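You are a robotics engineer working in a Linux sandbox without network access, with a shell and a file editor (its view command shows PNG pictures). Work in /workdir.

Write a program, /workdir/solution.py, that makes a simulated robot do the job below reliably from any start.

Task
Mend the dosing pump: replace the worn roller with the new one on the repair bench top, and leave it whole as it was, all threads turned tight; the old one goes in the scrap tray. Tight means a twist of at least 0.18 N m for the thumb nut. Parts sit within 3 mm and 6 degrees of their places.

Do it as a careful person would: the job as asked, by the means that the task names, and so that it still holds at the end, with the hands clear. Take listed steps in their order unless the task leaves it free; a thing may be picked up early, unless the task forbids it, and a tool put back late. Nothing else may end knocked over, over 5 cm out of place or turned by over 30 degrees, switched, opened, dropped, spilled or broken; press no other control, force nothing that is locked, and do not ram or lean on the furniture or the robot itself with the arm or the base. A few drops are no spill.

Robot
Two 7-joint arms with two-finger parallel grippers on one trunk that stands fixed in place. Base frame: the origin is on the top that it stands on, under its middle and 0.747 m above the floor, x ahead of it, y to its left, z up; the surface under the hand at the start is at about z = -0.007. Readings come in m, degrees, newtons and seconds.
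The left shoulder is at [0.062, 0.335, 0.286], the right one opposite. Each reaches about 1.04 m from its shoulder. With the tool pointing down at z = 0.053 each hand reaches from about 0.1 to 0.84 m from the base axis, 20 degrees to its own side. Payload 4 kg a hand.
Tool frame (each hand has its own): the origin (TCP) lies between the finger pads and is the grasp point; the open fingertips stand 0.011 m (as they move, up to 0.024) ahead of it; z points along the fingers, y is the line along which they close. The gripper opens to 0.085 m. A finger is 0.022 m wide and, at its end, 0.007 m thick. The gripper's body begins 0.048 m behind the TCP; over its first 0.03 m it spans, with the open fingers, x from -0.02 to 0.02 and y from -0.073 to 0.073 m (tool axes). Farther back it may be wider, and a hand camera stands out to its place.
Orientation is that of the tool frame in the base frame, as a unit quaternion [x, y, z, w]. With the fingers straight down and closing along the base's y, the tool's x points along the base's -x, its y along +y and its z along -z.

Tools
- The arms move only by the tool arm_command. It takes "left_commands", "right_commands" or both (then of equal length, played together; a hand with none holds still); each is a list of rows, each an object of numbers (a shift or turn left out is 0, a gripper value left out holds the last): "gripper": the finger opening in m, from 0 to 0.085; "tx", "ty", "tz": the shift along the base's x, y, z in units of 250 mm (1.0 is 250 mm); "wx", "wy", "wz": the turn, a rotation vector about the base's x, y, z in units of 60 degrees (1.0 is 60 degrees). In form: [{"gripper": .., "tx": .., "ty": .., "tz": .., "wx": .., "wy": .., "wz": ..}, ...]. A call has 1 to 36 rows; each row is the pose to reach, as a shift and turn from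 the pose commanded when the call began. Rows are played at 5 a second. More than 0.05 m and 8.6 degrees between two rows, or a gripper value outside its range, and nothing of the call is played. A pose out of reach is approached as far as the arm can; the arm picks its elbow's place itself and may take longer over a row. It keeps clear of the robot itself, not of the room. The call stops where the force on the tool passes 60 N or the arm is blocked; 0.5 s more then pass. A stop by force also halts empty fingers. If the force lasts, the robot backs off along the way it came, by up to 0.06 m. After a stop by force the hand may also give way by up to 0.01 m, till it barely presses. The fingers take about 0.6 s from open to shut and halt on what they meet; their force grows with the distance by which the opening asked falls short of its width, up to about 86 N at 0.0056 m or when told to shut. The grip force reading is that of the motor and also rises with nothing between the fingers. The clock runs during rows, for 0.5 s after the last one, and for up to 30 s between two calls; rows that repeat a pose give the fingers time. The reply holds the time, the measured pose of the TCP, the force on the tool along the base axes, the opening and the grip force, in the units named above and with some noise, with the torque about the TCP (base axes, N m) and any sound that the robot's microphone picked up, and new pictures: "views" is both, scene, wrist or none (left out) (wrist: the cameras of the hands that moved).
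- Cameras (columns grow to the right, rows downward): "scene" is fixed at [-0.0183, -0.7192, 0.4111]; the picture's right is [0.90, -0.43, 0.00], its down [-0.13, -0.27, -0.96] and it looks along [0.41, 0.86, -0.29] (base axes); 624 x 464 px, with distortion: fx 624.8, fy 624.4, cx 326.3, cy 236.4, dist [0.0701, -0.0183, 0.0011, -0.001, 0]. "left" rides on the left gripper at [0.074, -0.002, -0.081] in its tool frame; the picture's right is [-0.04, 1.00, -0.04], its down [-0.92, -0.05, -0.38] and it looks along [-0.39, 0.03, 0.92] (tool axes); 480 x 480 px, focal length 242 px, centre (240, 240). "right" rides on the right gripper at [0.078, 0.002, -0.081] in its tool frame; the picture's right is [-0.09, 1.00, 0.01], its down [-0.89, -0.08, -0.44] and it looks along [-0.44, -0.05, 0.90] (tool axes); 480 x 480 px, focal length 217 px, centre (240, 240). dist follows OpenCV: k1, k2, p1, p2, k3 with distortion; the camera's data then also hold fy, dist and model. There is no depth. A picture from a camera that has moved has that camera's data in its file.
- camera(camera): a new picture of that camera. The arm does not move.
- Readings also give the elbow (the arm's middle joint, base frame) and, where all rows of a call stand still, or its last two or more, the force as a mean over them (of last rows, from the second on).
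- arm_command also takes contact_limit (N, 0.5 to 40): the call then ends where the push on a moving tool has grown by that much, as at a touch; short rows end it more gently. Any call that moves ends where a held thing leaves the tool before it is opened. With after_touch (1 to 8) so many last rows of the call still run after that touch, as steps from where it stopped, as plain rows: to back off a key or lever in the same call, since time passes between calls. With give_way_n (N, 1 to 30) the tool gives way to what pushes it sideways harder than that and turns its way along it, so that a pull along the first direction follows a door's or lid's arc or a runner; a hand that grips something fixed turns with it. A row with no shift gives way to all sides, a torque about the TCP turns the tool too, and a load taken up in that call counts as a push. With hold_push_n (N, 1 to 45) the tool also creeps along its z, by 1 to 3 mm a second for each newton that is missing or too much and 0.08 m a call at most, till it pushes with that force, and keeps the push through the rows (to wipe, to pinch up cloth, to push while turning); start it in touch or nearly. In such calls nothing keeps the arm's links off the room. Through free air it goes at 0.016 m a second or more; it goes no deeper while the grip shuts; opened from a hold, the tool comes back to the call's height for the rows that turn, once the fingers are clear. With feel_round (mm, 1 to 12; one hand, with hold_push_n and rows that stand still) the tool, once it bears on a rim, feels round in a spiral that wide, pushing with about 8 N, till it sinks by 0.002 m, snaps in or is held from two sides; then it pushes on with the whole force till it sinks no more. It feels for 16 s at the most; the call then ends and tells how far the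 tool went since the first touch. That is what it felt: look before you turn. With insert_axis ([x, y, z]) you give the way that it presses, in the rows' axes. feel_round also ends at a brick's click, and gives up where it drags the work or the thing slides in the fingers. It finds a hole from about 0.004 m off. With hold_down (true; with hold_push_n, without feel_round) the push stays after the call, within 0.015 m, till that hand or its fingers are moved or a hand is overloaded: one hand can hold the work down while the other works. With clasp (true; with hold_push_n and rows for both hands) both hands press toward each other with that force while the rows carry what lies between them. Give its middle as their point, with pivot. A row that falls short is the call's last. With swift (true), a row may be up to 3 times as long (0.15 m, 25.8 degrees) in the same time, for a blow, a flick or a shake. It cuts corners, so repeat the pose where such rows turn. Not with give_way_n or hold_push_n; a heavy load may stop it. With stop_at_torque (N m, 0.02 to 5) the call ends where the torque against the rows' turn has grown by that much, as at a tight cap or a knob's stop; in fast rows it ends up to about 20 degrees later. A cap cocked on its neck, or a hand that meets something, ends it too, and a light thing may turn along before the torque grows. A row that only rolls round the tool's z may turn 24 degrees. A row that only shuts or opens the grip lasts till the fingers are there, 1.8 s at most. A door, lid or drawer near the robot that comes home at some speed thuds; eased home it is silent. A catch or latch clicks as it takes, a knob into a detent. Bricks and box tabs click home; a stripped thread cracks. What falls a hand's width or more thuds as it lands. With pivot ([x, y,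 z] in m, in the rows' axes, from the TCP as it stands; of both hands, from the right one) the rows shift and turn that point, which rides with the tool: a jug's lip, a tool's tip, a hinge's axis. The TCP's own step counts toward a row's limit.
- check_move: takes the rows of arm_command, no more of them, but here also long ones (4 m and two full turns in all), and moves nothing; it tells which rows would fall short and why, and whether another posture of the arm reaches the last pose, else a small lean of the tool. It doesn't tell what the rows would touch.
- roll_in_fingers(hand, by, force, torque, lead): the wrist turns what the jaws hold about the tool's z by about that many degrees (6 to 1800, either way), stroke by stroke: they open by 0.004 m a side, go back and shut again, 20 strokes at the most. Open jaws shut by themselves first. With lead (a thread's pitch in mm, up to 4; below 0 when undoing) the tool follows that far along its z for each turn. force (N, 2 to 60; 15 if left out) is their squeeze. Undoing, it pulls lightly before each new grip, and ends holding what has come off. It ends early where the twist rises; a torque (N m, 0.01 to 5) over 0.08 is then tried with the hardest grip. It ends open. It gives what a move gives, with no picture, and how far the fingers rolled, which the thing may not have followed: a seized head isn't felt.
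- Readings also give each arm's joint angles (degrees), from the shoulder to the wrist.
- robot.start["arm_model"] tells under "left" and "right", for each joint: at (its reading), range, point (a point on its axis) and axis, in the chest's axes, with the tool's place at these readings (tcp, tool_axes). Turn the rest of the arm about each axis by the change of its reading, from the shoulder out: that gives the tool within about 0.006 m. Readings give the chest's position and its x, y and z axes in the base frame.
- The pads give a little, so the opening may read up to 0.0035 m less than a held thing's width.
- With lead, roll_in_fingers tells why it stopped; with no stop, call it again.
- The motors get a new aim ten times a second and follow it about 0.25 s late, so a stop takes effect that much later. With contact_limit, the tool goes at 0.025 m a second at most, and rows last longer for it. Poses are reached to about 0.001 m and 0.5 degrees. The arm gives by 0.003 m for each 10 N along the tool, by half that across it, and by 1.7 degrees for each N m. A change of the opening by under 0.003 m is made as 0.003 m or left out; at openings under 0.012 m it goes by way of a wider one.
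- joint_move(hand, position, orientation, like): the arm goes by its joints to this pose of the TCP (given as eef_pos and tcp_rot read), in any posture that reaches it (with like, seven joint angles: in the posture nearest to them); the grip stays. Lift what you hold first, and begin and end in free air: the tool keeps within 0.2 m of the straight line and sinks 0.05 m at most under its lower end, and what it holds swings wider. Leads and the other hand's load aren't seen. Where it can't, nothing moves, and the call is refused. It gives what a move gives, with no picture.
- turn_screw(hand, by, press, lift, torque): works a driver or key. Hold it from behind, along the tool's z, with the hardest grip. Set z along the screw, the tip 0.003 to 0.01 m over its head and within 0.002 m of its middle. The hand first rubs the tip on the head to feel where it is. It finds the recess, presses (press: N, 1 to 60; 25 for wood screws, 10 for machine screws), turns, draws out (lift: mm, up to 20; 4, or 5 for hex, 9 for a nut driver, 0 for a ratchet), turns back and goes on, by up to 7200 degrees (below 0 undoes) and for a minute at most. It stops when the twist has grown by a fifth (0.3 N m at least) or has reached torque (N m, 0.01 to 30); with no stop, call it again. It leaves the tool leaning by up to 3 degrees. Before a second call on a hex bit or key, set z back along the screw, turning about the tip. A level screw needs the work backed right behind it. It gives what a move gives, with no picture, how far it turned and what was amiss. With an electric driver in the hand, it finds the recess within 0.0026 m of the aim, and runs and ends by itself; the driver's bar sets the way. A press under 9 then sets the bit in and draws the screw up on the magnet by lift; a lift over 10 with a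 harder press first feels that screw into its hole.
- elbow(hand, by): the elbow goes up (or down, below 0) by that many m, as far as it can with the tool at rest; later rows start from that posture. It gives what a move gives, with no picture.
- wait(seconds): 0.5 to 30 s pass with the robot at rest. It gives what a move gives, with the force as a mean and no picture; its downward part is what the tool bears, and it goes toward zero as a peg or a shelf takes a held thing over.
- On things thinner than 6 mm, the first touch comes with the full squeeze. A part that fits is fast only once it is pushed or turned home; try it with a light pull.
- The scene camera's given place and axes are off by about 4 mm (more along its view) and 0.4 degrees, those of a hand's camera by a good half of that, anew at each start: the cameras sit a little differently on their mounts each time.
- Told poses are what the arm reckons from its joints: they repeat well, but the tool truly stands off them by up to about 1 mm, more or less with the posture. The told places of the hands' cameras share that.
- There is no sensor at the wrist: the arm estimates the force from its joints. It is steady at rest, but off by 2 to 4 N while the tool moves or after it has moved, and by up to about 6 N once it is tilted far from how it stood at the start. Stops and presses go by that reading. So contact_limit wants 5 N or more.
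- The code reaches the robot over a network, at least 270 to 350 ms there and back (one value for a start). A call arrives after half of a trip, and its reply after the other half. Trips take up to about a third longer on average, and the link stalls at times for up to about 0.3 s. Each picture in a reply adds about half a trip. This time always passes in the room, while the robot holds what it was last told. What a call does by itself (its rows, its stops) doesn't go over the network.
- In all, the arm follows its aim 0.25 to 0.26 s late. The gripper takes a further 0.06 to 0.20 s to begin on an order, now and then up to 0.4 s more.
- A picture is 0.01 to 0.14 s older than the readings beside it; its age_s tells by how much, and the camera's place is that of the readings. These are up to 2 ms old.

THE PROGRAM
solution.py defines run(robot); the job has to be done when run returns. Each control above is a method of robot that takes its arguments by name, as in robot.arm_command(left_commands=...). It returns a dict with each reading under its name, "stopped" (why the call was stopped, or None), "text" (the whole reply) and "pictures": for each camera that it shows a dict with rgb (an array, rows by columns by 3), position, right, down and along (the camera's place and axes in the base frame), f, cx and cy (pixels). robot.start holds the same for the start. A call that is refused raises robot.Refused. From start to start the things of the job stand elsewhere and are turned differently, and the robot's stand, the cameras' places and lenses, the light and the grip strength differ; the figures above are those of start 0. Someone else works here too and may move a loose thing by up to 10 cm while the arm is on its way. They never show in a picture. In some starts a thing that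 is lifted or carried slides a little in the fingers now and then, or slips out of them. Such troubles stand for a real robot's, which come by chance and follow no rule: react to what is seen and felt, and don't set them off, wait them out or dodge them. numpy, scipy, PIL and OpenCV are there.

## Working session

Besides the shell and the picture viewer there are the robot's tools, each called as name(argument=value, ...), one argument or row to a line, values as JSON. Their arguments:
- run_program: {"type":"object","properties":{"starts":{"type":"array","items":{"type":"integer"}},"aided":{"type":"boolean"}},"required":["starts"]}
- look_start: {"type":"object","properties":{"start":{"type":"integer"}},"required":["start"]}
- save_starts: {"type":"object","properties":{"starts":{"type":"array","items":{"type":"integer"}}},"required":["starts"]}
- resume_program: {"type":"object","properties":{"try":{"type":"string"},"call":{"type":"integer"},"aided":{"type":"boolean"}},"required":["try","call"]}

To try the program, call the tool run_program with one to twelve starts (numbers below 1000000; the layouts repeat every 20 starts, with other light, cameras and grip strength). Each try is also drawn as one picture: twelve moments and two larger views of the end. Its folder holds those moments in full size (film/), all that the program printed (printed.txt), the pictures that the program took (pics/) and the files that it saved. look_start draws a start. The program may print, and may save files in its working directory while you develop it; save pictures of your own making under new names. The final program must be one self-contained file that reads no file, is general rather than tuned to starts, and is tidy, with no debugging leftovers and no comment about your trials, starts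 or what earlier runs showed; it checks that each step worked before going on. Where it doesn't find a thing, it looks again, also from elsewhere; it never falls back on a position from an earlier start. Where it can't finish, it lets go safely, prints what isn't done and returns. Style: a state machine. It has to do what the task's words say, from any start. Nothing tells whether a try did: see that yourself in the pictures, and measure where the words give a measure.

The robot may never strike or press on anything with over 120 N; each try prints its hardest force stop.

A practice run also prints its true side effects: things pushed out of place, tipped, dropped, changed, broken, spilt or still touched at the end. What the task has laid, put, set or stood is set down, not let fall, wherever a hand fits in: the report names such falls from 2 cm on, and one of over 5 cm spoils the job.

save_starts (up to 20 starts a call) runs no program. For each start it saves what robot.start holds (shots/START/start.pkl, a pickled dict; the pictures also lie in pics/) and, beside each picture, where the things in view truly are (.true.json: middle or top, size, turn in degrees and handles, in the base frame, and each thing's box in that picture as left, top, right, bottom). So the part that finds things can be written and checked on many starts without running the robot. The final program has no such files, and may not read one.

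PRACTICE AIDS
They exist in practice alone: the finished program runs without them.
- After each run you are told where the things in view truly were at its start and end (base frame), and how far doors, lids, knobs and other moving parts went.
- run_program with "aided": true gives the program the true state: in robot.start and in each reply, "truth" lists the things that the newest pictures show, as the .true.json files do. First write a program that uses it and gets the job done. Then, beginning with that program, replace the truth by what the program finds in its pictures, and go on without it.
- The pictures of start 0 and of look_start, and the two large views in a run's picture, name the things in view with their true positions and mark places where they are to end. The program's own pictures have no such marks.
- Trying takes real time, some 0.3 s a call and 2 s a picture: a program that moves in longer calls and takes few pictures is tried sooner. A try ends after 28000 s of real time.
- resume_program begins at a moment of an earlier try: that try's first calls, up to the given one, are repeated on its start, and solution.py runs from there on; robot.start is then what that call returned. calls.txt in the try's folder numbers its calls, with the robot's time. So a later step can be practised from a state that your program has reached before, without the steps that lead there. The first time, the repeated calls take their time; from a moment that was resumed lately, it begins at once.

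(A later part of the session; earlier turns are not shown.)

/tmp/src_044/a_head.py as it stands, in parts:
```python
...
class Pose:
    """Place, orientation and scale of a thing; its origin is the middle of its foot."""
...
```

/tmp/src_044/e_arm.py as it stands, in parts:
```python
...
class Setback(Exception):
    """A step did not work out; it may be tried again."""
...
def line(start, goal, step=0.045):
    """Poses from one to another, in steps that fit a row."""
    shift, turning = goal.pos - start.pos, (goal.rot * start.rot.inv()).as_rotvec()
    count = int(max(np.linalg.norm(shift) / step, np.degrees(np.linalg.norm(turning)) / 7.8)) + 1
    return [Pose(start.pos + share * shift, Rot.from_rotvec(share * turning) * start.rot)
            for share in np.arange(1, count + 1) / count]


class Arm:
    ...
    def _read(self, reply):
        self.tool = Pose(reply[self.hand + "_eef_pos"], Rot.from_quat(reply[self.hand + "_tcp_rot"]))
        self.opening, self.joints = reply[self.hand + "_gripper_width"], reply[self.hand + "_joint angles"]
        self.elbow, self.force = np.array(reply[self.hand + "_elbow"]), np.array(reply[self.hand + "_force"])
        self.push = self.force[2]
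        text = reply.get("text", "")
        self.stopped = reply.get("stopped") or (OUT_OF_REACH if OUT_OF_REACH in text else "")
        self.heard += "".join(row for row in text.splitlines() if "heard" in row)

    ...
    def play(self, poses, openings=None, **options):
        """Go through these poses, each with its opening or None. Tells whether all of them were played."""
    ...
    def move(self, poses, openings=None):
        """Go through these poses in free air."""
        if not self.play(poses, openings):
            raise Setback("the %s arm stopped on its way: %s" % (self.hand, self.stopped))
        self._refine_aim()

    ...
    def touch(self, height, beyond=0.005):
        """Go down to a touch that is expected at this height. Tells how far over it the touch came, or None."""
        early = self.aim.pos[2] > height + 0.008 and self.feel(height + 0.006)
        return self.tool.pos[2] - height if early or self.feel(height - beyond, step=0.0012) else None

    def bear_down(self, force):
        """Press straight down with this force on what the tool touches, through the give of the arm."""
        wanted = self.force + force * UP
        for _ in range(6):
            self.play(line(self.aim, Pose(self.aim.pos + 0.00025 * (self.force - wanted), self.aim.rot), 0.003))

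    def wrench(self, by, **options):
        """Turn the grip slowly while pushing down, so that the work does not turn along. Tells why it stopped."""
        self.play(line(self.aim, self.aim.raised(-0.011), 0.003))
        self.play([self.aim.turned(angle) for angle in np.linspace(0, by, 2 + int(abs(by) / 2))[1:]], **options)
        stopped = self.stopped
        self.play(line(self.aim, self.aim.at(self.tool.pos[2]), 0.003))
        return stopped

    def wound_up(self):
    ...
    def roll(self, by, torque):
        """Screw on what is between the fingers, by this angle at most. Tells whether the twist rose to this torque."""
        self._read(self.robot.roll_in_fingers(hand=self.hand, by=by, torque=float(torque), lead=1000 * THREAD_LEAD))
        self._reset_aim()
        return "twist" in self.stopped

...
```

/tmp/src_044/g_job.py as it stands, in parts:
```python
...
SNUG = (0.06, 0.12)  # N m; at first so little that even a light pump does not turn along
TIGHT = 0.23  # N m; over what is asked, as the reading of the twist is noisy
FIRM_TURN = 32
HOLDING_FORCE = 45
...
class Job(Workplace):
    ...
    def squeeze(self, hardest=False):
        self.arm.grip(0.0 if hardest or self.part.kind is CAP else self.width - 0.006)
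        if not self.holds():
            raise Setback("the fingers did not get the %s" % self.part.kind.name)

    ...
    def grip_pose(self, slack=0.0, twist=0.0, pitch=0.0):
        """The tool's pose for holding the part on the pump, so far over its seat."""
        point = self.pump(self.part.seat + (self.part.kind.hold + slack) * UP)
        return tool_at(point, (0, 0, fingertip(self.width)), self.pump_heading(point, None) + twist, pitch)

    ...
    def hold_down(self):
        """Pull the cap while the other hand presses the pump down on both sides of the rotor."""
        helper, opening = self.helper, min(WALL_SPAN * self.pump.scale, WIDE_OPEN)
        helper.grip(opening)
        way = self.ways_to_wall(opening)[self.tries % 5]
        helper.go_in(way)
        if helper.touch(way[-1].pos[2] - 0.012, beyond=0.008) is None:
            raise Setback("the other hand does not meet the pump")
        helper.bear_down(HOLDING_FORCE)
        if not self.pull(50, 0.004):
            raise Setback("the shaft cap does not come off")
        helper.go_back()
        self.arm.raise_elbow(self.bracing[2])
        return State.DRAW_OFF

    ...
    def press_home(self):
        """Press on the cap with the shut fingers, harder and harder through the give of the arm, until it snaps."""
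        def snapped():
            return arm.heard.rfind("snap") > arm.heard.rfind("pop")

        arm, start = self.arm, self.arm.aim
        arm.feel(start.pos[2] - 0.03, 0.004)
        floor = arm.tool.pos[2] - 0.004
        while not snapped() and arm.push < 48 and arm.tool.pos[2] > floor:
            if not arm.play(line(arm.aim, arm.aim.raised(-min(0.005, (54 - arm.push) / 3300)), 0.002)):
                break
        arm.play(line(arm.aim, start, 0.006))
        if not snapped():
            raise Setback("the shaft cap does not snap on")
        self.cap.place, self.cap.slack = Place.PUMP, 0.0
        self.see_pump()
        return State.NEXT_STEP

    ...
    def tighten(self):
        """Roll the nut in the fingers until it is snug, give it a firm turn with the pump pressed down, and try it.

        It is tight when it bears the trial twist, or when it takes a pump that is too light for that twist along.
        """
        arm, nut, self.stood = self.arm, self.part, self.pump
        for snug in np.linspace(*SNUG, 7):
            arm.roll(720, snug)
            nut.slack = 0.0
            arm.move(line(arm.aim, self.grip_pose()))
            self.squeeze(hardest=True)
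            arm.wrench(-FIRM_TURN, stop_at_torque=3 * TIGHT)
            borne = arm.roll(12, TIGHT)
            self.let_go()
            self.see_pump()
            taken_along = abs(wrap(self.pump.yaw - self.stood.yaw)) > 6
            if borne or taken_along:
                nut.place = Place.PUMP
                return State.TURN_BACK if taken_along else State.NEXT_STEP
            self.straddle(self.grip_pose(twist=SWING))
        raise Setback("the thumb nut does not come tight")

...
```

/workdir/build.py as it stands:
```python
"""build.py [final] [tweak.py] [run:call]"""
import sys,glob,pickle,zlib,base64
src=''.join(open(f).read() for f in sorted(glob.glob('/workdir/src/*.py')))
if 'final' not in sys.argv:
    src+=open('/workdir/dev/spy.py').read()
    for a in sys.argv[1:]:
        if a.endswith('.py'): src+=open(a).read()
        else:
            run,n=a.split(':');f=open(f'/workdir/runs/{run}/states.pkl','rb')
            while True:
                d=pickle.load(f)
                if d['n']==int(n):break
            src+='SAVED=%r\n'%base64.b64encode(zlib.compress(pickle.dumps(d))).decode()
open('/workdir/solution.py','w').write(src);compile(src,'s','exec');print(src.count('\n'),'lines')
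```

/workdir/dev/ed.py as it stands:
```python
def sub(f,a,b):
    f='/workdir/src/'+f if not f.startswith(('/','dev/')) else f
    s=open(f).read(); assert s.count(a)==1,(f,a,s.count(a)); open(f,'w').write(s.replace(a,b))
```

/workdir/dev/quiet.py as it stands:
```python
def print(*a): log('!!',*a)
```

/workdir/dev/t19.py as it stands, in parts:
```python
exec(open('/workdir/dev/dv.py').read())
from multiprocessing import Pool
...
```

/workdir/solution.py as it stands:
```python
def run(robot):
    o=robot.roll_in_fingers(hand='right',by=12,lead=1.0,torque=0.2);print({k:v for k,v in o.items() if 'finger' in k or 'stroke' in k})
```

```bash
cd /workdir && cat > /tmp/e1.py <<'EOF'
import sys; sys.path.insert(0,'/workdir/dev')
from ed import sub
sub('g_job.py','''        while not snapped() and arm.push < 48 and arm.tool.pos[2] > floor:
''','''        while arm.push < (15 if snapped() else 48) and arm.tool.pos[2] > floor:
''')
sub('g_job.py','''            arm.roll(720, snug)
            nut.slack = 0.0
            arm.move(line(arm.aim, self.grip_pose()))
            self.squeeze(hardest=True)
            arm.wrench(-FIRM_TURN, stop_at_torque=3 * TIGHT)
''','''            arm.roll(900, snug)
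            only_snug, nut.slack = snug == SNUG[0] or arm.rolled > 10, 0.0
            arm.move(line(arm.aim, self.grip_pose()))
            self.squeeze(hardest=True)
            arm.wrench(-FIRM_TURN if only_snug else -FIRM_TURN / 3, stop_at_torque=3 * TIGHT)
''')
sub('g_job.py','''        if helper.touch(way[-1].pos[2] - 0.012, beyond=0.008) is None:
            raise Setback("the other hand does not meet the pump")
        helper.bear_down(HOLDING_FORCE)
''','''        if helper.touch(way[-1].pos[2] - 0.012, beyond=0.008) is None or not helper.bear_down(HOLDING_FORCE):
            raise Setback("the other hand gets no hold on the pump")
''')
sub('e_arm.py','''        self.push = self.force[2]
''','''        self.push, self.rolled = self.force[2], reply.get("fingers rolled", 0.0)
''')
sub('e_arm.py','''        """Press straight down with this force on what the tool touches, through the give of the arm."""
        wanted = self.force + force * UP
        for _ in range(6):
            self.play(line(self.aim, Pose(self.aim.pos + 0.00025 * (self.force - wanted), self.aim.rot), 0.003))
''','''        """Press straight down with this force, through the give of the arm. Tells whether something bears it."""
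        wanted = self.force + force * UP
        for _ in range(6):
            self.play(line(self.aim, Pose(self.aim.pos + 0.00025 * (self.force - wanted), self.aim.rot), 0.003))
        return self.push > wanted[2] - force / 2
''')
sub('e_arm.py','''        """Turn the grip slowly while pushing down, so that the work does not turn along. Tells why it stopped."""
''','''        """Turn the grip slowly while pushing down, so that the work does not turn along."""
''')
sub('e_arm.py','''        stopped = self.stopped
        self.play(line(self.aim, self.aim.at(self.tool.pos[2]), 0.003))
        return stopped
''','''        self.play(line(self.aim, self.aim.at(self.tool.pos[2]), 0.003))
''')
EOF
python3 /tmp/e1.py && grep -n "wrench(" src/*.py; cat src/c_vision.py src/d_find.py
```

```text
src/e_arm.py:156:    def wrench(self, by, **options):
src/g_job.py:259:        arm.wrench(60)
src/g_job.py:526:            arm.wrench(-FIRM_TURN if only_snug else -FIRM_TURN / 3, stop_at_torque=3 * TIGHT)
# ----------------------------------------------------------------------------------------------------------------------
# Pictures
# ----------------------------------------------------------------------------------------------------------------------

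def ratio(a, b):
    return np.log((a + 6) / (b + 6))


# Shades fall across the outline of a thing; colours tell from 0 to 1 whether a pixel belongs to it.
CHANNELS = {
    "green shade": lambda r, g, b: g - (r + b) / 2,
    "warm shade": lambda r, g, b: r - b,
    "pale shade": lambda r, g, b: r - 0.7 * b,
    "haze shade": lambda r, g, b: 100 * ratio(r, b),
    "red shade": lambda r, g, b: r - (g + b) / 2,
    "orange shade": lambda r, g, b: np.minimum(r - g, g - b),
    "blue shade": lambda r, g, b: b - (r + g) / 2 - 0.3 * r,
    "dark shade": lambda r, g, b: -np.maximum(g, b),
    "green": lambda r, g, b: ramp(np.minimum(ratio(g, r), ratio(g, b)), 0.08, 0.22),
    "red": lambda r, g, b: (ramp(ratio(r, g), 0.45, 0.75) * ramp(ratio(r, b), 0.3, 0.6) * ramp(r, 35, 60)
                            * ramp((g - b) / np.maximum(r - b, 1), 0.32, 0.24)),
}


class View:
    """A picture with its camera. The mount is the correction of a hand camera's told place (shift and turn)."""

    def __init__(self, picture, mount=None, tool=None, opening=0.085):
        self.rgb = cv2.GaussianBlur(np.asarray(picture["rgb"], np.float32), (0, 0), 0.7)
        self.position = np.array(picture["position"], float)
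        self.axes = np.c_[picture["right"], picture["down"], picture["along"]]
        self.focal = np.array([picture["f"], picture.get("fy", picture["f"])])
        self.centre = np.array([picture["cx"], picture["cy"]]) - 0.5
        self.dist = picture.get("dist")
        self.mount = np.zeros(6) if mount is None else mount
        self.tool = tool
        self.maps = {"open": self._open_area(opening)}

    def _open_area(self, opening):
        """Where the picture shows the room rather than the gripper."""
        area = np.ones(self.rgb.shape[:2], np.float32)
        if self.tool is None:
            return area
        half, tip = opening / 2, fingertip(opening)
        pad = [(0.012, half, tip + 0.001), (0.012, half + 0.016, tip + 0.001),
               (0.012, half, tip - 0.04), (0.012, half + 0.022, tip - 0.04)]
        link = [(0.017, half - 0.002, tip - 0.034), (0.017, half + 0.03, tip - 0.034),
                (0.021, 0.004, -0.07), (0.021, 0.078, -0.05), (0.021, 0.078, -0.08)]
        palm = [(0.04, 0.0, -0.06), (0.04, 0.05, -0.06), (0.04, 0.0, -0.085), (0.04, 0.05, -0.085)]
        for side in (1, -1):
            for shape in (pad, link, palm):
                pixels = self.project(self.tool([(face * x, side * y, z) for x, y, z in shape for face in (1, -1)]))
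                cv2.fillConvexPoly(area, cv2.convexHull(np.clip(pixels, -5e3, 5e3).round().astype(np.int32)), 0.0)
        return cv2.erode(area, np.ones((3, 3) if self.mount.any() else (15, 15)))

    def project(self, points, mount=None):
        mount = self.mount if mount is None else mount
        local = (np.asarray(points) - self.position) @ self.axes - mount[:3]
        local = local - np.cross(mount[3:], local)
        flat = np.where(local[..., 2:] > 1e-3, local[..., :2] / np.maximum(local[..., 2:], 1e-3), 30.0)
        if self.dist is not None:
            radial = np.minimum((flat ** 2).sum(axis=-1, keepdims=True), 1.0)
            flat = flat * (1 + self.dist[0] * radial + self.dist[1] * radial ** 2 + self.dist[4] * radial ** 3)
        return self.centre + self.focal * flat

    def map(self, name):
        if name not in self.maps:
            self.maps[name] = CHANNELS[name](*np.moveaxis(self.rgb, -1, 0)).astype(np.float32)
        return self.maps[name]

    def sample(self, name, pixels):
        return ndimage.map_coordinates(self.map(name), [pixels[..., 1], pixels[..., 0]], order=1, cval=0.0)

    def shows(self, pixels):
        return self.sample("open", pixels) > 0.99

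    def seen(self, name, points):
        """The channel's value at these points of the room, and whether they are in view."""
        pixels = self.project(points)
        shown = self.shows(pixels)
        return self.sample(name, pixels) * shown, shown


def mean_seen(views, name, points, doubt=1e-3):
    """The mean of a channel over the views that show each point; doubt counts as so many views that show nothing."""
    values, shown = zip(*(view.seen(name, points) for view in views))
    return np.sum(values, axis=0) / (np.sum(shown, axis=0) + doubt)


def hull(view, pose, solid):
    """A solid's outline: its corners in the thing's frame and in the picture, and its sides' outward normals."""
    pixels = view.project(pose(solid.corners))
    order = cv2.convexHull(pixels.astype(np.float32), returnPoints=False)[:, 0]
    pixels = pixels[order]
    sides = np.roll(pixels, -1, axis=0) - pixels
    normals = np.c_[sides[:, 1], -sides[:, 0]] / (np.linalg.norm(sides, axis=1, keepdims=True) + 1e-9)
    return solid.corners[order], pixels, normals


def covered(pixels, outline, margin):
    _, corners, normals = outline
    if len(corners) < 3:
        return np.zeros(pixels.shape[:-1], bool)
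    return (pixels @ normals.T - (corners * normals).sum(axis=1)).max(axis=-1) < margin


def contour(view, pose, solids, screens=()):
    """Evenly spaced points on the outline of a thing, with their normals, but for those that a screen hides."""
    outlines = [hull(view, pose, solid) for solid in solids]
    hiding = [hull(view, other, solid) for other, others in screens for solid in others]
    points, directions = [], []
    for outline in outlines:
        corners, pixels, normals = outline
        ends = np.r_[0, np.cumsum(np.linalg.norm(np.roll(pixels, -1, axis=0) - pixels, axis=1) + 1e-9)]
        marks = np.linspace(0, ends[-1], int(np.clip(ends[-1] / 1.5, 1, 200)), endpoint=False)
        side = np.searchsorted(ends, marks, side="right") - 1
        share = ((marks - ends[side]) / np.diff(ends)[side])[:, None]
        spots = corners[side] * (1 - share) + np.roll(corners, -1, axis=0)[side] * share
        where = view.project(pose(spots))
        keep = view.shows(where + 2 * normals[side]) & view.shows(where - normals[side])
        for other in outlines + hiding:
            if other is not outline:
                keep &= ~covered(where, other, 1.5)
        points.append(spots[keep])
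        directions.append(normals[side][keep])
    return np.vstack(points), np.vstack(directions)


def find_edges(view, shade, pixels, normals, reach):
    """How far along each normal the shade falls most steeply, and how steep that is."""
    steps = np.arange(-reach - 1.5, reach + 1.75, 0.5)
    probes = pixels[:, None] + steps[:, None] * normals[:, None]
    profile, shown = view.sample(shade, probes), view.shows(probes)
    fall = (profile[:, :-4] - profile[:, 4:]) * (shown[:, :-4] & shown[:, 4:])
    steps = steps[2:-2]
    best = np.argmax((fall * (1 - 0.4 * (steps / reach) ** 2))[:, 1:-1], axis=1) + 1
    before, peak, after = (fall[np.arange(len(best)), best + k] for k in (-1, 0, 1))
    shift = (after - before) / np.maximum(2 * peak - before - after, 1e-3) / 4
    return steps[best] + np.clip(shift, -0.5, 0.5), peak * (np.abs(shift) < 1.0)


def fit_outlines(views, scene, guess, spread, reaches=(8, 4, 2, 2), contrast=12.0):
    """Fit parameters so that the outlines of a scene lie on the edges in the views.

    scene(parameters) gives the things as (pose, solids, shade) and a camera mount or None. Things hide each other's
    outlines where they overlap; one without a shade only hides. Returns the parameters and, for each thing with a
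    shade, the share of its outline that lies on an edge.
    """
    guess, spread = np.array(guess, float), np.array(spread, float)
    state, support = np.zeros(len(guess)), None
    for reach in reaches:
        things, mount = scene(guess + state * spread)
        marks = []
        for index, (pose, solids, shade) in enumerate(things):
            screens = [thing[:2] for thing in things[:index]]
            for view in views if shade else ():
                points, normals = contour(view, pose, solids, screens)
                if len(points):
                    pixels = view.project(pose(points), mount)
                    offsets, steepness = find_edges(view, shade, pixels, normals, reach)
                    goals = (pixels * normals).sum(axis=1) + offsets
                    marks.append((index, view, points, normals, goals, ramp(steepness, contrast / 3, contrast)))
        if not marks:
            return guess, [0.0 for thing in things if thing[2]]

        def misses(trial):
            placed, trial_mount = scene(guess + trial * spread)
            return [(view.project(placed[index][0](points), trial_mount) * normals).sum(axis=1) - goals
                    for index, view, points, normals, goals, _ in marks]

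        def residuals(trial):
            miss = np.concatenate(misses(trial)) / (0.25 * reach)
            weight = np.concatenate([mark[-1] for mark in marks])
            return np.r_[0.6 * weight * np.sign(miss) * np.sqrt(np.log1p(miss ** 2)), trial]

        state = least_squares(residuals, state, method="lm", ftol=1e-3, max_nfev=10 * len(state) + 10).x
        found, total = np.zeros(len(things)), np.zeros(len(things))
        for mark, miss in zip(marks, misses(state)):
            found[mark[0]] += (mark[-1] * ramp(np.abs(miss), 1.6, 0.8)).sum()
            total[mark[0]] += len(miss)
        support = [found[k] / max(total[k], 12) for k, thing in enumerate(things) if thing[2]]
    return guess + state * spread, support


def outline_strength(views, pose, solids, shade, screens=()):
    """How far the shade falls across the outline of a thing, on average."""
    falls = [np.zeros(1)]
    for view in views:
        points, normals = contour(view, pose, solids, screens)
        pixels = view.project(pose(points))
        falls.append(view.sample(shade, pixels - normals) - view.sample(shade, pixels + normals))
    return np.concatenate(falls).mean()




# ----------------------------------------------------------------------------------------------------------------------
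# Finding things
# ----------------------------------------------------------------------------------------------------------------------

WORK_AREA = np.array([0.45, 0.0, 0.0])


def ring(radius, count):
    return radius * np.array([unit(angle) for angle in np.arange(count) * 360 / count])


def peak(points, score):
    return points[np.unravel_index(np.argmax(score), score.shape)]


def spot_pump(views, centre, radius, step):
    """The foot of the pump, as the place where the views agree best on its green deck."""
    places = grid(centre, radius, step)
    deck = places[..., None, :] + DECK[0].high * UP
    inside = mean_seen(views, "green", deck + ring(0.063, 16), doubt=0.7)
    outside = mean_seen(views, "green", deck + ring(0.088, 16), doubt=0.7)
    return peak(places, (inside ** 2).mean(axis=-1) - 0.7 * outside.mean(axis=-1))


def spot_pump_yaw(views, pump):
    """The turn of the pump, from the two pale tube ends that stand out over its deck."""
    def score(yaw):
        pose = Pose(pump.pos, turn(yaw), pump.scale)
        ends = np.array([[(x, tube.a[1], tube.low) for x in (0.072, 0.076, 0.08)] for tube in TUBE_ENDS])
        left, middle, right = (mean_seen(views, "warm shade", pose(ends + (0, y, 0))) for y in (0.009, 0, -0.009))
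        return (middle - np.maximum(left, right)).mean(axis=1).min()

    return max(np.arange(-180.0, 180.0, 2.0), key=score)


def spot_trays(views, centre, radius):
    """The middles of the red patches that have about the tray's size, first those with the blue bench all round."""
    step = 0.005
    places = grid(centre, radius, step)
    red = mean_seen(views, "red", places + 0.02 * UP, doubt=0.3) > 0.5
    labels, count = ndimage.label(ndimage.binary_opening(ndimage.binary_fill_holes(red), iterations=3))
    patches = [places[labels == label + 1] for label in range(count)]
    middles = [patch.mean(axis=0) for patch in patches if 0.004 < len(patch) * step ** 2 < 0.03]
    return sorted(middles, key=lambda middle: np.median(mean_seen(views, "warm shade", middle + ring(0.09, 36))))


def blob_score(views, kind, scale, middles):
    """From 0 to 1, how well a part of this kind stands out from its surroundings at each of these places."""
    total, count = 0.0, 0.5
    for view in views:
        rays = middles - view.position
        across = np.cross(rays, view.axes[:, 0])
        axes = np.stack([across, np.cross(rays, across)], axis=1)
        pixels = view.project(middles)[:, None]
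        sizes = view.project(middles[:, None] + 0.01 * scale * axes / np.linalg.norm(axes, axis=2, keepdims=True))
        inner, outer = (view.sample(kind.shade, pixels + ring(radius / 0.01, count)[:, :2] @ (sizes - pixels))
                        for radius, count in ((kind.core, 8), (kind.halo, 12)))
        fall = np.sort(inner)[:, :4].mean(axis=1) - np.sort(outer)[:, -3]
        shown = view.shows(pixels[:, 0])
        total, count = total + shown * np.maximum(fall, 0) / (np.abs(fall) + kind.contrast), count + shown
    return total / count


def centred(kind, scale, middle, rot):
    """The pose of a part with its middle at this point."""
    return Pose(middle - scale * rot.apply(kind.middle), rot, scale)


def lowest(kind, pose):
    return pose(kind.corners)[:, 2].min()


def fit_part(views, kind, guess, screens=(), height_doubt=0.0005, tilt_doubt=0.01):
    """The pose of a part near this guess, and the share of its outline that was seen."""
    def scene(values):
        rot = Rot.from_rotvec(values[3:], degrees=True) * guess.rot
        return [*screens, (centred(kind, guess.scale, values[:3], rot), kind.solids, kind.shade)], None

    spread = (0.005, 0.005, height_doubt, tilt_doubt, tilt_doubt, 10.0 if kind.lobes or 1 < guess.tilt < 179 else 0.01)
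    values, (support,) = fit_outlines(views, scene, (*guess(kind.middle), 0, 0, 0), spread, (6, 3, 2), kind.contrast)
    return scene(values)[0][-1][0], support


def flipped(kind, pose):
    return centred(kind, pose.scale, pose(kind.middle), pose.rot * FLIP)


def cap_way_up(views, pose):
    """The cap's outline fits either way round. Its foot is the end in which the dark mouth of the bore shows."""
    def facing(view, way):
        ray = view.position - way(CAP.middle)
        return way.axis @ ray / np.linalg.norm(ray)

    view, way = max(((view, way) for view in views for way in (pose, flipped(CAP, pose))), key=lambda v: facing(*v))
    mouth, rim = (np.median(view.seen(CAP.shade, way(ring(r, 12) + CAP.height * UP))[0]) for r in (0.0015, 0.0062))
    return flipped(CAP, way) if mouth < 0.75 * rim else way


def lobe_yaw(views, kind, pose):
    """The turn at which the part's lobes show most clearly."""
    def strength(yaw):
        turned = Pose(pose.pos, turn(yaw), pose.scale)
        return outline_strength(views, turned, kind.lobes, kind.shade, [(turned, kind.solids[:1])])

    return max(range(-60, 60, 2), key=strength)


def bench_mask(view, pump):
    """The smooth regions of a picture that join up with the bench top round the pump and have its hue."""
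    smooth = np.log(cv2.GaussianBlur(view.rgb, (0, 0), 1.0) + 20)
    slope = np.hypot(*np.gradient(smooth, axis=(0, 1))).max(axis=-1)
    labels, _ = ndimage.label(ndimage.binary_erosion((slope < 0.03) & (view.map("open") > 0)))
    seeds = view.project(pump + np.vstack([ring(0.13, 200), ring(0.16, 100)]))
    hits = ndimage.map_coordinates(labels, seeds[:, ::-1].T, order=0)
    votes = np.bincount(hits[hits > 0], minlength=1)
    warmth = smooth[..., 0] - smooth[..., 2]
    bench = np.isin(labels, np.flatnonzero(votes > max(0.2 * votes.max(), 10)))
    return (bench & (warmth < np.median(warmth[labels == np.argmax(votes)]) + 0.2)).astype(np.float32)


class Room:
    """Where the bench is bare and how much air there is over it.

    What hides the bench, but for the pump and the tray, is taken to rise steeply away from the pump.
    """

    STEP = 0.01
    TALLEST = 0.32

    def __init__(self, views, pump, tray=None):
        self.cells = grid(at_height(WORK_AREA, pump[2]), 0.65, self.STEP)
        for view in views:
            view.maps["bench"] = bench_mask(view, pump)
        bare = mean_seen(views, "bench", self.cells) > 0.2
        self.bare = ndimage.distance_transform_edt(bare) * self.STEP
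        hidden = ~bare & (span(self.cells, pump) > 0.125) & (tray is None or span(self.cells, tray) > 0.095)
        hidden = ndimage.binary_opening(hidden, iterations=2).astype(float)
        inward = (pump - self.cells) / (span(self.cells, pump)[..., None] + 1e-9)
        behind = [self._look_up(hidden, self.cells + k * self.STEP * inward) > 0.5 for k in range(17)]
        heights = np.minimum(1.9 * self.STEP * np.cumprod(behind, axis=0).sum(axis=0), self.TALLEST)
        self.air = ndimage.distance_transform_edt(np.arange(0, 0.5, self.STEP) >= heights[..., None]) * self.STEP

    def _look_up(self, table, points):
        index = (points - self.cells[0, 0])[..., :table.ndim] / self.STEP
        return ndimage.map_coordinates(table, np.moveaxis(index, -1, 0), order=1, mode="nearest")

    def avoid(self, place):
        self.bare = np.minimum(self.bare, span(self.cells, place))

    def bare_radius(self, points):
        return self._look_up(self.bare, points)

    def by_bench(self, points):
        return self._look_up(ndimage.maximum_filter(self.bare, 7), points) > 0.01

    def air_radius(self, points):
        return self._look_up(self.air, points)
```

```bash
cd /workdir && rm -rf /tmp/src_047 && cp -r src /tmp/src_047 && python3 build.py dev/quiet.py
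```

```text
1773 lines
```

run_program(
  starts=[146,147,148,149,150,151,152,153,154,155,156,157],
  aided=true,
)

```text
start 146: the program ran to its end; ended at 1427 s after 409 calls; force stops 0; side effects: none; picture: runs/047_start146/film.png
truly, at the start (base frame, m): roller middle [0.387, 0.017, 0.01], turned -33.0 degrees; roller middle [0.513, -0.005, 0.081], turned -172.0 degrees; roller middle [0.56, 0.002, 0.081], turned -172.0 degrees; rotor plate middle [0.534, 0.019, 0.103], turned -172.0 degrees; pump cover middle [0.536, 0.0, 0.105], turned -172.0 degrees; shaft cap middle [0.535, 0.013, 0.12], turned -172.0 degrees; thumb nut middle [0.544, -0.055, 0.103], turned -172.0 degrees; thumb nut middle [0.589, 0.055, 0.104], turned 157.0 degrees; thumb nut middle [0.471, 0.038, 0.104], turned 42.0 degrees; worn roller middle [0.531, 0.04, 0.081], turned -172.0 degrees; head scrap top [0.795, 0.021, 0.0], turned 154.0 degrees; leaflet middle [0.406, -0.245, 0.123], turned -170.0 degrees; pump body middle [0.534, 0.014, 0.059], turned -172.0 degrees
truly, at the end (base frame, m): roller middle [0.529, 0.037, 0.081], turned -74.0 degrees; roller middle [0.508, -0.006, 0.081], turned -176.0 degrees; roller middle [0.556, -0.002, 0.081], turned -176.0 degrees; rotor plate middle [0.53, 0.016, 0.103], turned -176.0 degrees; pump cover middle [0.531, -0.003, 0.105], turned -176.0 degrees; shaft cap middle [0.53, 0.009, 0.12], turned 152.0 degrees; thumb nut middle [0.535, -0.059, 0.103], turned 168.0 degrees; thumb nut middle [0.587, 0.048, 0.103], turned 131.0 degrees; thumb nut middle [0.469, 0.039, 0.103], turned 14.0 degrees; worn roller middle [0.806, 0.011, 0.014], turned -116.0 degrees; head scrap top [0.795, 0.02, 0.0], turned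 154.0 degrees; pump body middle [0.53, 0.011, 0.059], turned -176.0 degrees; brass piston middle [0.272, -0.848, 0.018], turned -2.0 degrees

start 147: the program ran to its end; ended at 1424 s after 427 calls; force stops 0; side effects: none; picture: runs/047_start147/film.png
truly, at the start (base frame, m): roller middle [0.352, 0.06, 0.008], turned -128.0 degrees; roller middle [0.485, -0.025, 0.071], turned -170.0 degrees; roller middle [0.527, -0.018, 0.071], turned -170.0 degrees; rotor plate middle [0.503, -0.003, 0.091], turned -170.0 degrees; pump cover middle [0.506, -0.02, 0.093], turned -170.0 degrees; shaft cap middle [0.504, -0.009, 0.107], turned -170.0 degrees; thumb nut middle [0.514, -0.069, 0.092], turned -170.0 degrees; thumb nut middle [0.551, 0.03, 0.092], turned -170.0 degrees; thumb nut middle [0.447, 0.012, 0.093], turned -27.0 degrees; worn roller middle [0.5, 0.015, 0.071], turned -170.0 degrees; head scrap top [0.695, 0.062, 0.0], turned -169.0 degrees; leaflet middle [0.395, -0.279, 0.122], turned -170.0 degrees; pump body middle [0.504, -0.008, 0.052], turned -170.0 degrees; scrap tray middle [0.695, 0.062, 0.01], turned -169.0 degrees
truly, at the end (base frame, m): roller middle [0.498, 0.011, 0.071], turned -164.0 degrees; roller middle [0.483, -0.029, 0.071], turned -171.0 degrees; roller middle [0.526, -0.021, 0.071], turned -169.0 degrees; rotor plate middle [0.501, -0.007, 0.091], turned -169.0 degrees; pump cover middle [0.505, -0.025, 0.093], turned -170.0 degrees; shaft cap middle [0.503, -0.013, 0.107], turned -170.0 degrees; thumb nut middle [0.513, -0.073, 0.092], turned -50.0 degrees; thumb nut middle [0.549, 0.026, 0.092], turned -59.0 degrees; thumb nut middle [0.445, 0.008, 0.092], turned 94.0 degrees; worn roller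 middle [0.699, 0.061, 0.012], turned -113.0 degrees; head scrap top [0.695, 0.062, 0.0], turned -169.0 degrees; pump body middle [0.502, -0.012, 0.052], turned -170.0 degrees; brass piston middle [0.247, -0.83, 0.02], turned -3.0 degrees

start 148: the program ran to its end; ended at 1314 s after 391 calls; force stops 0; side effects: none; picture: runs/047_start148/film.png
truly, at the start (base frame, m): roller middle [0.593, -0.021, 0.008], turned 143.0 degrees; roller middle [0.502, -0.004, 0.07], turned -9.0 degrees; roller middle [0.46, 0.002, 0.07], turned -9.0 degrees; rotor plate middle [0.478, -0.019, 0.09], turned -9.0 degrees; pump cover middle [0.481, -0.002, 0.091], turned -9.0 degrees; shaft cap middle [0.479, -0.013, 0.105], turned -9.0 degrees; thumb nut middle [0.489, 0.046, 0.09], turned -9.0 degrees; thumb nut middle [0.423, -0.034, 0.091], turned -125.0 degrees; thumb nut middle [0.526, -0.051, 0.091], turned 140.0 degrees; worn roller middle [0.475, -0.037, 0.07], turned -9.0 degrees; head scrap top [0.31, -0.15, -0.001], turned -37.0 degrees; leaflet middle [0.456, 0.218, 0.135], turned 9.0 degrees; pump body middle [0.479, -0.014, 0.051], turned -9.0 degrees; scrap tray middle [0.31, -0.15, 0.01], turned -37.0 degrees
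truly, at the end (base frame, m): roller middle [0.476, -0.036, 0.07], turned -168.0 degrees; roller middle [0.503, -0.004, 0.07], turned -10.0 degrees; roller middle [0.461, 0.003, 0.07], turned -10.0 degrees; rotor plate middle [0.479, -0.019, 0.09], turned -10.0 degrees; pump cover middle [0.481, -0.002, 0.091], turned -10.0 degrees; shaft cap middle [0.48, -0.012, 0.105], turned -10.0 degrees; thumb nut middle [0.49, 0.047, 0.09], turned -121.0 degrees; thumb nut middle [0.423, -0.033, 0.09], turned 138.0 degrees; thumb nut middle [0.526, -0.051, 0.09], turned 46.0 degrees; worn roller middle [0.301, -0.152, 0.012], turned -68.0 degrees; head scrap top [0.31, -0.15, -0.001], turned -37.0 degrees; pump body middle [0.479, -0.014, 0.051], turned -10.0 degrees; scrap tray middle [0.31, -0.15, 0.01], turned -37.0 degrees; leaflet middle [0.473, 0.625, 0.135], turned -163.0 degrees; leaflet middle [0.456, 0.218, 0.135], turned 9.0 degrees

start 149: the program ran to its end; ended at 1517 s after 437 calls; force stops 0; side effects: none; picture: runs/047_start149/film.png
truly, at the start (base frame, m): roller middle [0.465, -0.151, 0.007], turned 72.0 degrees; roller middle [0.531, 0.018, 0.073], turned 169.0 degrees; roller middle [0.575, 0.009, 0.073], turned 169.0 degrees; rotor plate middle [0.557, 0.033, 0.094], turned 169.0 degrees; pump cover middle [0.553, 0.015, 0.095], turned 169.0 degrees; shaft cap middle [0.555, 0.027, 0.11], turned 169.0 degrees; thumb nut middle [0.543, -0.036, 0.094], turned 169.0 degrees; thumb nut middle [0.616, 0.047, 0.095], turned 33.0 degrees; thumb nut middle [0.508, 0.068, 0.094], turned 169.0 degrees; worn roller middle [0.56, 0.052, 0.073], turned 169.0 degrees; head scrap top [0.749, -0.069, -0.002], turned 160.0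 degrees; leaflet middle [0.532, -0.307, 0.132], turned -177.0 degrees; pump body middle [0.556, 0.028, 0.053], turned 169.0 degrees; scrap tray middle [0.749, -0.069, 0.009], turned 160.0 degrees
truly, at the end (base frame, m): roller middle [0.557, 0.05, 0.073], turned -15.0 degrees; roller middle [0.525, 0.02, 0.073], turned 162.0 degrees; roller middle [0.567, 0.006, 0.073], turned 163.0 degrees; rotor plate middle [0.552, 0.031, 0.094], turned 162.0 degrees; pump cover middle [0.545, 0.014, 0.095], turned 162.0 degrees; shaft cap middle [0.55, 0.026, 0.11], turned 162.0 degrees; thumb nut middle [0.531, -0.035, 0.094], turned 139.0 degrees; thumb nut middle [0.612, 0.039, 0.094], turned -3.0 degrees; thumb nut middle [0.507, 0.073, 0.094], turned 90.0 degrees; worn roller middle [0.761, -0.073, 0.011], turned -118.0 degrees; head scrap top [0.749, -0.069, -0.002], turned 160.0 degrees; pump body middle [0.55, 0.027, 0.053], turned 162.0 degrees; brass piston middle [0.274, -0.839, 0.016], turned -3.0 degrees

start 150: the program ran to its end; ended at 1283 s after 369 calls; force stops 0; side effects: none; picture: runs/047_start150/film.png
truly, at the start (base frame, m): roller middle [0.479, 0.155, 0.008], turned -40.0 degrees; roller middle [0.476, -0.037, 0.069], turned 160.0 degrees; roller middle [0.515, -0.051, 0.069], turned 160.0 degrees; rotor plate middle [0.501, -0.027, 0.089], turned 160.0 degrees; pump cover middle [0.496, -0.043, 0.09], turned 160.0 degrees; shaft cap middle [0.499, -0.032, 0.104], turned 160.0 degrees; thumb nut middle [0.479, -0.088, 0.09], turned 39.0 degrees; thumb nut middle [0.558, -0.022, 0.09], turned 109.0 degrees; thumb nut middle [0.461, 0.013, 0.09], turned 28.0 degrees; worn roller middle [0.508, -0.01, 0.069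], turned 160.0 degrees; head scrap top [0.779, 0.063, 0.0], turned -165.0 degrees; leaflet middle [0.497, -0.274, 0.126], turned 156.0 degrees; pump body middle [0.5, -0.031, 0.051], turned 160.0 degrees; scrap tray middle [0.779, 0.063, 0.011], turned -165.0 degrees
truly, at the end (base frame, m): roller middle [0.507, -0.014, 0.069], turned -140.0 degrees; roller middle [0.47, -0.033, 0.069], turned 147.0 degrees; roller middle [0.505, -0.056, 0.069], turned 147.0 degrees; rotor plate middle [0.497, -0.029, 0.089], turned 147.0 degrees; pump cover middle [0.488, -0.043, 0.09], turned 147.0 degrees; shaft cap middle [0.494, -0.034, 0.104], turned 147.0 degrees; thumb nut middle [0.462, -0.084, 0.089], turned -46.0 degrees; thumb nut middle [0.554, -0.037, 0.089], turned 17.0 degrees; thumb nut middle [0.468, 0.019, 0.089], turned -51.0 degrees; worn roller middle [0.786, 0.06, 0.012], turned -111.0 degrees; head scrap top [0.78, 0.062, 0.0], turned -165.0 degrees; pump body middle [0.495, -0.033, 0.051], turned 147.0 degrees; leaflet middle [0.408, -0.592, 0.126], turned -19.0 degrees; brass piston middle [0.185, -0.848, 0.017], turned -7.0 degrees

start 151: the program ran to its end; ended at 1440 s after 409 calls; force stops 0; side effects: none; picture: runs/047_start151/film.png
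truly, at the start (base frame, m): roller middle [0.394, 0.055, 0.012], turned -15.0 degrees; roller middle [0.505, 0.081, 0.076], turned -172.0 degrees; roller middle [0.549, 0.086, 0.076], turned -172.0 degrees; rotor plate middle [0.525, 0.102, 0.097], turned -172.0 degrees; pump cover middle [0.527, 0.085, 0.098], turned -172.0 degrees; shaft cap middle [0.526, 0.096, 0.113], turned -172.0 degrees; thumb nut middle [0.534, 0.034, 0.098], turned 102.0 degrees; thumb nut middle [0.575, 0.134, 0.097], turned -172.0 degrees; thumb nut middle [0.468, 0.12, 0.097], turned -172.0 degrees; worn roller middle [0.522, 0.121, 0.076], turned -172.0 degrees; head scrap top [0.824, 0.059, 0.003], turned -156.0 degrees; leaflet middle [0.464, -0.196, 0.134], turned -165.0 degrees; pump body middle [0.525, 0.098, 0.057], turned -172.0 degrees
truly, at the end (base frame, m): roller middle [0.524, 0.112, 0.076], turned -58.0 degrees; roller middle [0.506, 0.071, 0.076], turned -173.0 degrees; roller middle [0.55, 0.077, 0.076], turned -173.0 degrees; rotor plate middle [0.526, 0.093, 0.097], turned -173.0 degrees; pump cover middle [0.528, 0.075, 0.098], turned -174.0 degrees; shaft cap middle [0.526, 0.087, 0.113], turned -172.0 degrees; thumb nut middle [0.534, 0.025, 0.097], turned 120.0 degrees; thumb nut middle [0.577, 0.124, 0.097], turned -135.0 degrees; thumb nut middle [0.469, 0.111, 0.097], turned -156.0 degrees; worn roller middle [0.833, 0.058, 0.016], turned -108.0 degrees; head scrap top [0.824, 0.059, 0.003], turned -156.0 degrees; pump body middle [0.526, 0.088, 0.057], turned -173.0 degrees; leaflet middle [0.464, -0.196, 0.134], turned -165.0 degrees; brass piston middle [0.376, -0.794, 0.022], turned 6.0 degrees

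start 152: the program ran to its end; ended at 1475 s after 441 calls; force stops 0; side effects: none; picture: runs/047_start152/film.png
truly, at the start (base frame, m): roller middle [0.411, 0.154, 0.007], turned 13.0 degrees; roller middle [0.5, -0.051, 0.07], turned -173.0 degrees; roller middle [0.542, -0.046, 0.07], turned -173.0 degrees; rotor plate middle [0.519, -0.03, 0.089], turned -173.0 degrees; pump cover middle [0.521, -0.047, 0.091], turned -173.0 degrees; shaft cap middle [0.52, -0.036, 0.105], turned -173.0 degrees; thumb nut middle [0.527, -0.096, 0.09], turned -1.0 degrees; thumb nut middle [0.568, 0.001, 0.09], turned 68.0 degrees; thumb nut middle [0.464, -0.013, 0.091], turned 83.0 degrees; worn roller middle [0.516, -0.012, 0.07], turned -173.0 degrees; head scrap top [0.806, 0.035, -0.001], turned 155.0 degrees; leaflet middle [0.556, -0.335, 0.123], turned 177.0 degrees; pump body middle [0.519, -0.035, 0.051], turned -173.0 degrees
truly, at the end (base frame, m): roller middle [0.517, -0.012, 0.07], turned -42.0 degrees; roller middle [0.5, -0.051, 0.07], turned -173.0 degrees; roller middle [0.542, -0.046, 0.07], turned -173.0 degrees; rotor plate middle [0.519, -0.03, 0.089], turned -173.0 degrees; pump cover middle [0.52, -0.048, 0.091], turned -173.0 degrees; shaft cap middle [0.52, -0.036, 0.105], turned -173.0 degrees; thumb nut middle [0.527, -0.096, 0.09], turned 126.0 degrees; thumb nut middle [0.568, 0.0, 0.09], turned -157.0 degrees; thumb nut middle [0.464, -0.013, 0.09], turned 104.0 degrees; worn roller middle [0.813, 0.032, 0.011], turned -112.0 degrees; head scrap top [0.806, 0.035, -0.001], turned 155.0 degrees; pump body middle [0.52, -0.035, 0.051], turned -173.0 degrees; leaflet middle [0.432, -0.607, 0.123], turned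 -7.0 degrees; brass piston middle [0.23, -0.852, 0.016], turned -5.0 degrees

start 153: the program ran to its end; ended at 1347 s after 382 calls; force stops 0; side effects: none; picture: runs/047_start153/film.png
truly, at the start (base frame, m): roller middle [0.285, 0.078, 0.006], turned 20.0 degrees; roller middle [0.477, 0.024, 0.071], turned 157.0 degrees; roller middle [0.518, 0.006, 0.071], turned 157.0 degrees; rotor plate middle [0.505, 0.033, 0.092], turned 157.0 degrees; pump cover middle [0.498, 0.016, 0.093], turned 157.0 degrees; shaft cap middle [0.503, 0.027, 0.108], turned 157.0 degrees; thumb nut middle [0.478, -0.031, 0.094], turned -77.0 degrees; thumb nut middle [0.566, 0.034, 0.092], turned 157.0 degrees; thumb nut middle [0.465, 0.078, 0.093], turned 59.0 degrees; worn roller middle [0.513, 0.051, 0.071], turned 157.0 degrees; head scrap top [0.767, -0.017, -0.003], turned -167.0 degrees; leaflet middle [0.439, -0.294, 0.121], turned 170.0 degrees; pump body middle [0.503, 0.028, 0.051], turned 157.0 degrees
truly, at the end (base frame, m): roller middle [0.513, 0.05, 0.071], turned -44.0 degrees; roller middle [0.477, 0.024, 0.071], turned 157.0 degrees; roller middle [0.518, 0.006, 0.071], turned 157.0 degrees; rotor plate middle [0.506, 0.033, 0.092], turned 157.0 degrees; pump cover middle [0.499, 0.016, 0.093], turned 157.0 degrees; shaft cap middle [0.503, 0.027, 0.108], turned 157.0 degrees; thumb nut middle [0.478, -0.031, 0.092], turned 29.0 degrees; thumb nut middle [0.566, 0.034, 0.092], turned -97.0 degrees; thumb nut middle [0.465, 0.078, 0.092], turned 152.0 degrees; worn roller middle [0.775, -0.02, 0.01], turned -114.0 degrees; head scrap top [0.767, -0.017, -0.003], turned -167.0 degrees; pump body middle [0.503, 0.028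, 0.051], turned 157.0 degrees; leaflet middle [0.41, -0.587, 0.121], turned -3.0 degrees; brass piston middle [0.228, -0.834, 0.015], turned -3.0 degrees

start 154: the program ran to its end; ended at 1373 s after 376 calls; force stops 0; side effects: none; picture: runs/047_start154/film.png
truly, at the start (base frame, m): roller middle [0.371, -0.039, 0.012], turned 173.0 degrees; roller middle [0.474, -0.026, 0.082], turned -168.0 degrees; roller middle [0.521, -0.016, 0.082], turned -168.0 degrees; rotor plate middle [0.494, 0.0, 0.104], turned -168.0 degrees; pump cover middle [0.498, -0.02, 0.106], turned -168.0 degrees; shaft cap middle [0.495, -0.007, 0.122], turned -168.0 degrees; thumb nut middle [0.509, -0.074, 0.107], turned 115.0 degrees; thumb nut middle [0.546, 0.038, 0.107], turned 84.0 degrees; thumb nut middle [0.43, 0.014, 0.105], turned -168.0 degrees; worn roller middle [0.489, 0.02, 0.082], turned -168.0 degrees; head scrap top [0.718, 0.087, 0.002], turned 167.0 degrees; leaflet middle [0.475, -0.299, 0.124], turned -177.0 degrees; pump body middle [0.495, -0.006, 0.061], turned -168.0 degrees
truly, at the end (base frame, m): roller middle [0.49, 0.019, 0.082], turned 130.0 degrees; roller middle [0.474, -0.026, 0.082], turned -169.0 degrees; roller middle [0.521, -0.017, 0.082], turned -169.0 degrees; rotor plate middle [0.494, -0.001, 0.104], turned -169.0 degrees; pump cover middle [0.497, -0.019, 0.106], turned -169.0 degrees; shaft cap middle [0.495, -0.008, 0.122], turned -153.0 degrees; thumb nut middle [0.508, -0.074, 0.105], turned 4.0 degrees; thumb nut middle [0.546, 0.037, 0.105], turned -5.0 degrees; thumb nut middle [0.43, 0.014, 0.105], turned 99.0 degrees; worn roller middle [0.73, 0.082, 0.016], turned -112.0 degrees; head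 scrap top [0.719, 0.087, 0.002], turned 167.0 degrees; pump body middle [0.495, -0.006, 0.061], turned -169.0 degrees; leaflet middle [0.488, -0.631, 0.124], turned 11.0 degrees; brass piston middle [0.208, -0.858, 0.02], turned -5.0 degrees

start 155: the program ran to its end; ended at 1237 s after 372 calls; force stops 0; side effects: none; picture: runs/047_start155/film.png
truly, at the start (base frame, m): roller middle [0.583, 0.043, 0.01], turned -61.0 degrees; roller middle [0.519, -0.083, 0.077], turned -3.0 degrees; roller middle [0.474, -0.081, 0.077], turned -3.0 degrees; rotor plate middle [0.495, -0.102, 0.098], turned -3.0 degrees; pump cover middle [0.496, -0.083, 0.1], turned -3.0 degrees; shaft cap middle [0.496, -0.095, 0.114], turned -3.0 degrees; thumb nut middle [0.499, -0.03, 0.099], turned -3.0 degrees; thumb nut middle [0.438, -0.125, 0.099], turned -3.0 degrees; thumb nut middle [0.55, -0.13, 0.099], turned -3.0 degrees; worn roller middle [0.494, -0.121, 0.077], turned -3.0 degrees; head scrap top [0.219, -0.043, 0.0], turned 27.0 degrees; leaflet middle [0.472, 0.219, 0.123], turned -1.0 degrees; pump body middle [0.496, -0.097, 0.056], turned -3.0 degrees; scrap tray middle [0.219, -0.043, 0.011], turned 27.0 degrees
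truly, at the end (base frame, m): roller middle [0.495, -0.121, 0.077], turned -14.0 degrees; roller middle [0.522, -0.084, 0.077], turned -6.0 degrees; roller middle [0.476, -0.079, 0.077], turned -6.0 degrees; rotor plate middle [0.497, -0.101, 0.098], turned -6.0 degrees; pump cover middle [0.499, -0.084, 0.1], turned -6.0 degrees; shaft cap middle [0.498, -0.095, 0.114], turned -7.0 degrees; thumb nut middle [0.505, -0.03, 0.099], turned -56.0 degrees; thumb nut middle [0.438, -0.121, 0.099], turned -19.0 degrees; thumb nut middle [0.55, -0.133, 0.099], turned -72.0 degrees; worn roller middle [0.211, -0.05, 0.014], turned -31.0 degrees; head scrap top [0.219, -0.043, 0.0], turned 27.0 degrees; pump body middle [0.498, -0.096, 0.056], turned -6.0 degrees; scrap tray middle [0.219, -0.043, 0.011], turned 27.0 degrees

start 156: the program ran to its end; ended at 1434 s after 410 calls; force stops 0; side effects: none; picture: runs/047_start156/film.png
truly, at the start (base frame, m): roller middle [0.577, 0.109, 0.003], turned 142.0 degrees; roller middle [0.436, -0.085, 0.066], turned 6.0 degrees; roller middle [0.393, -0.089, 0.066], turned 6.0 degrees; rotor plate middle [0.416, -0.106, 0.086], turned 6.0 degrees; pump cover middle [0.414, -0.088, 0.088], turned 6.0 degrees; shaft cap middle [0.416, -0.099, 0.102], turned 6.0 degrees; thumb nut middle [0.409, -0.039, 0.088], turned -141.0 degrees; thumb nut middle [0.366, -0.136, 0.087], turned 6.0 degrees; thumb nut middle [0.472, -0.124, 0.087], turned 6.0 degrees; worn roller middle [0.418, -0.124, 0.066], turned 6.0 degrees; head scrap top [0.203, -0.098, -0.005], turned -24.0 degrees; leaflet middle [0.306, 0.13, 0.118], turned -1.0 degrees; pump body middle [0.416, -0.101, 0.047], turned 6.0 degrees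; scrap tray middle [0.203, -0.098, 0.005], turned -24.0 degrees
truly, at the end (base frame, m): roller middle [0.416, -0.119, 0.066], turned -121.0 degrees; roller middle [0.435, -0.081, 0.066], turned 3.0 degrees; roller middle [0.392, -0.084, 0.066], turned 4.0 degrees; rotor plate middle [0.415, -0.101, 0.086], turned 3.0 degrees; pump cover middle [0.413, -0.083, 0.088], turned 3.0 degrees; shaft cap middle [0.414, -0.094, 0.102], turned 4.0 degrees; thumb nut middle [0.41, -0.033, 0.087], turned -46.0 degrees; thumb nut middle [0.363, -0.128, 0.087], turned 41.0 degrees; thumb nut middle [0.469, -0.122, 0.087], turned 92.0 degrees; worn roller middle [0.197, -0.105, 0.007], turned -32.0 degrees; head scrap top [0.203, -0.098, -0.005], turned -24.0 degrees; pump body middle [0.414, -0.096, 0.047], turned 3.0 degrees; leaflet middle [0.306, 0.13, 0.118], turned -1.0 degrees; leaflet middle [0.421, 0.533, 0.118], turned -172.0 degrees; scrap tray middle [0.203, -0.098, 0.005], turned -24.0 degrees

start 157: the program ran to its end; ended at 1404 s after 408 calls; force stops 0; side effects: none; picture: runs/047_start157/film.png
truly, at the start (base frame, m): roller middle [0.554, -0.136, 0.005], turned 47.0 degrees; roller middle [0.527, 0.008, 0.075], turned 6.0 degrees; roller middle [0.48, 0.003, 0.075], turned 6.0 degrees; rotor plate middle [0.505, -0.015, 0.097], turned 6.0 degrees; pump cover middle [0.503, 0.004, 0.099], turned 6.0 degrees; shaft cap middle [0.505, -0.008, 0.114], turned 6.0 degrees; thumb nut middle [0.497, 0.059, 0.098], turned 6.0 degrees; thumb nut middle [0.45, -0.048, 0.099], turned 92.0 degrees; thumb nut middle [0.566, -0.036, 0.098], turned 6.0 degrees; worn roller middle [0.508, -0.036, 0.075], turned 6.0 degrees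; head scrap top [0.199, -0.098, -0.004], turned -33.0 degrees; pump body middle [0.505, -0.01, 0.054], turned 6.0 degrees; leaflet middle [0.572, 0.305, 0.116], turned -5.0 degrees
truly, at the end (base frame, m): roller middle [0.506, -0.035, 0.075], turned 166.0 degrees; roller middle [0.526, 0.007, 0.075], turned 5.0 degrees; roller middle [0.478, 0.003, 0.075], turned -5.0 degrees; rotor plate middle [0.504, -0.015, 0.097], turned 5.0 degrees; pump cover middle [0.503, 0.004, 0.099], turned 5.0 degrees; shaft cap middle [0.503, -0.009, 0.114], turned 1.0 degrees; thumb nut middle [0.497, 0.059, 0.098], turned 110.0 degrees; thumb nut middle [0.448, -0.047, 0.098], turned -161.0 degrees; thumb nut middle [0.565, -0.037, 0.098], turned 119.0 degrees; worn roller middle [0.194, -0.105, 0.009], turned -30.0 degrees; head scrap top [0.2, -0.098, -0.004], turned -33.0 degrees; pump body middle [0.503, -0.01, 0.054], turned 5.0 degrees; scrap tray middle [0.2, -0.098, 0.007], turned -33.0 degrees; leaflet middle [0.498, 0.595, 0.116], turned -177.0 degrees
```

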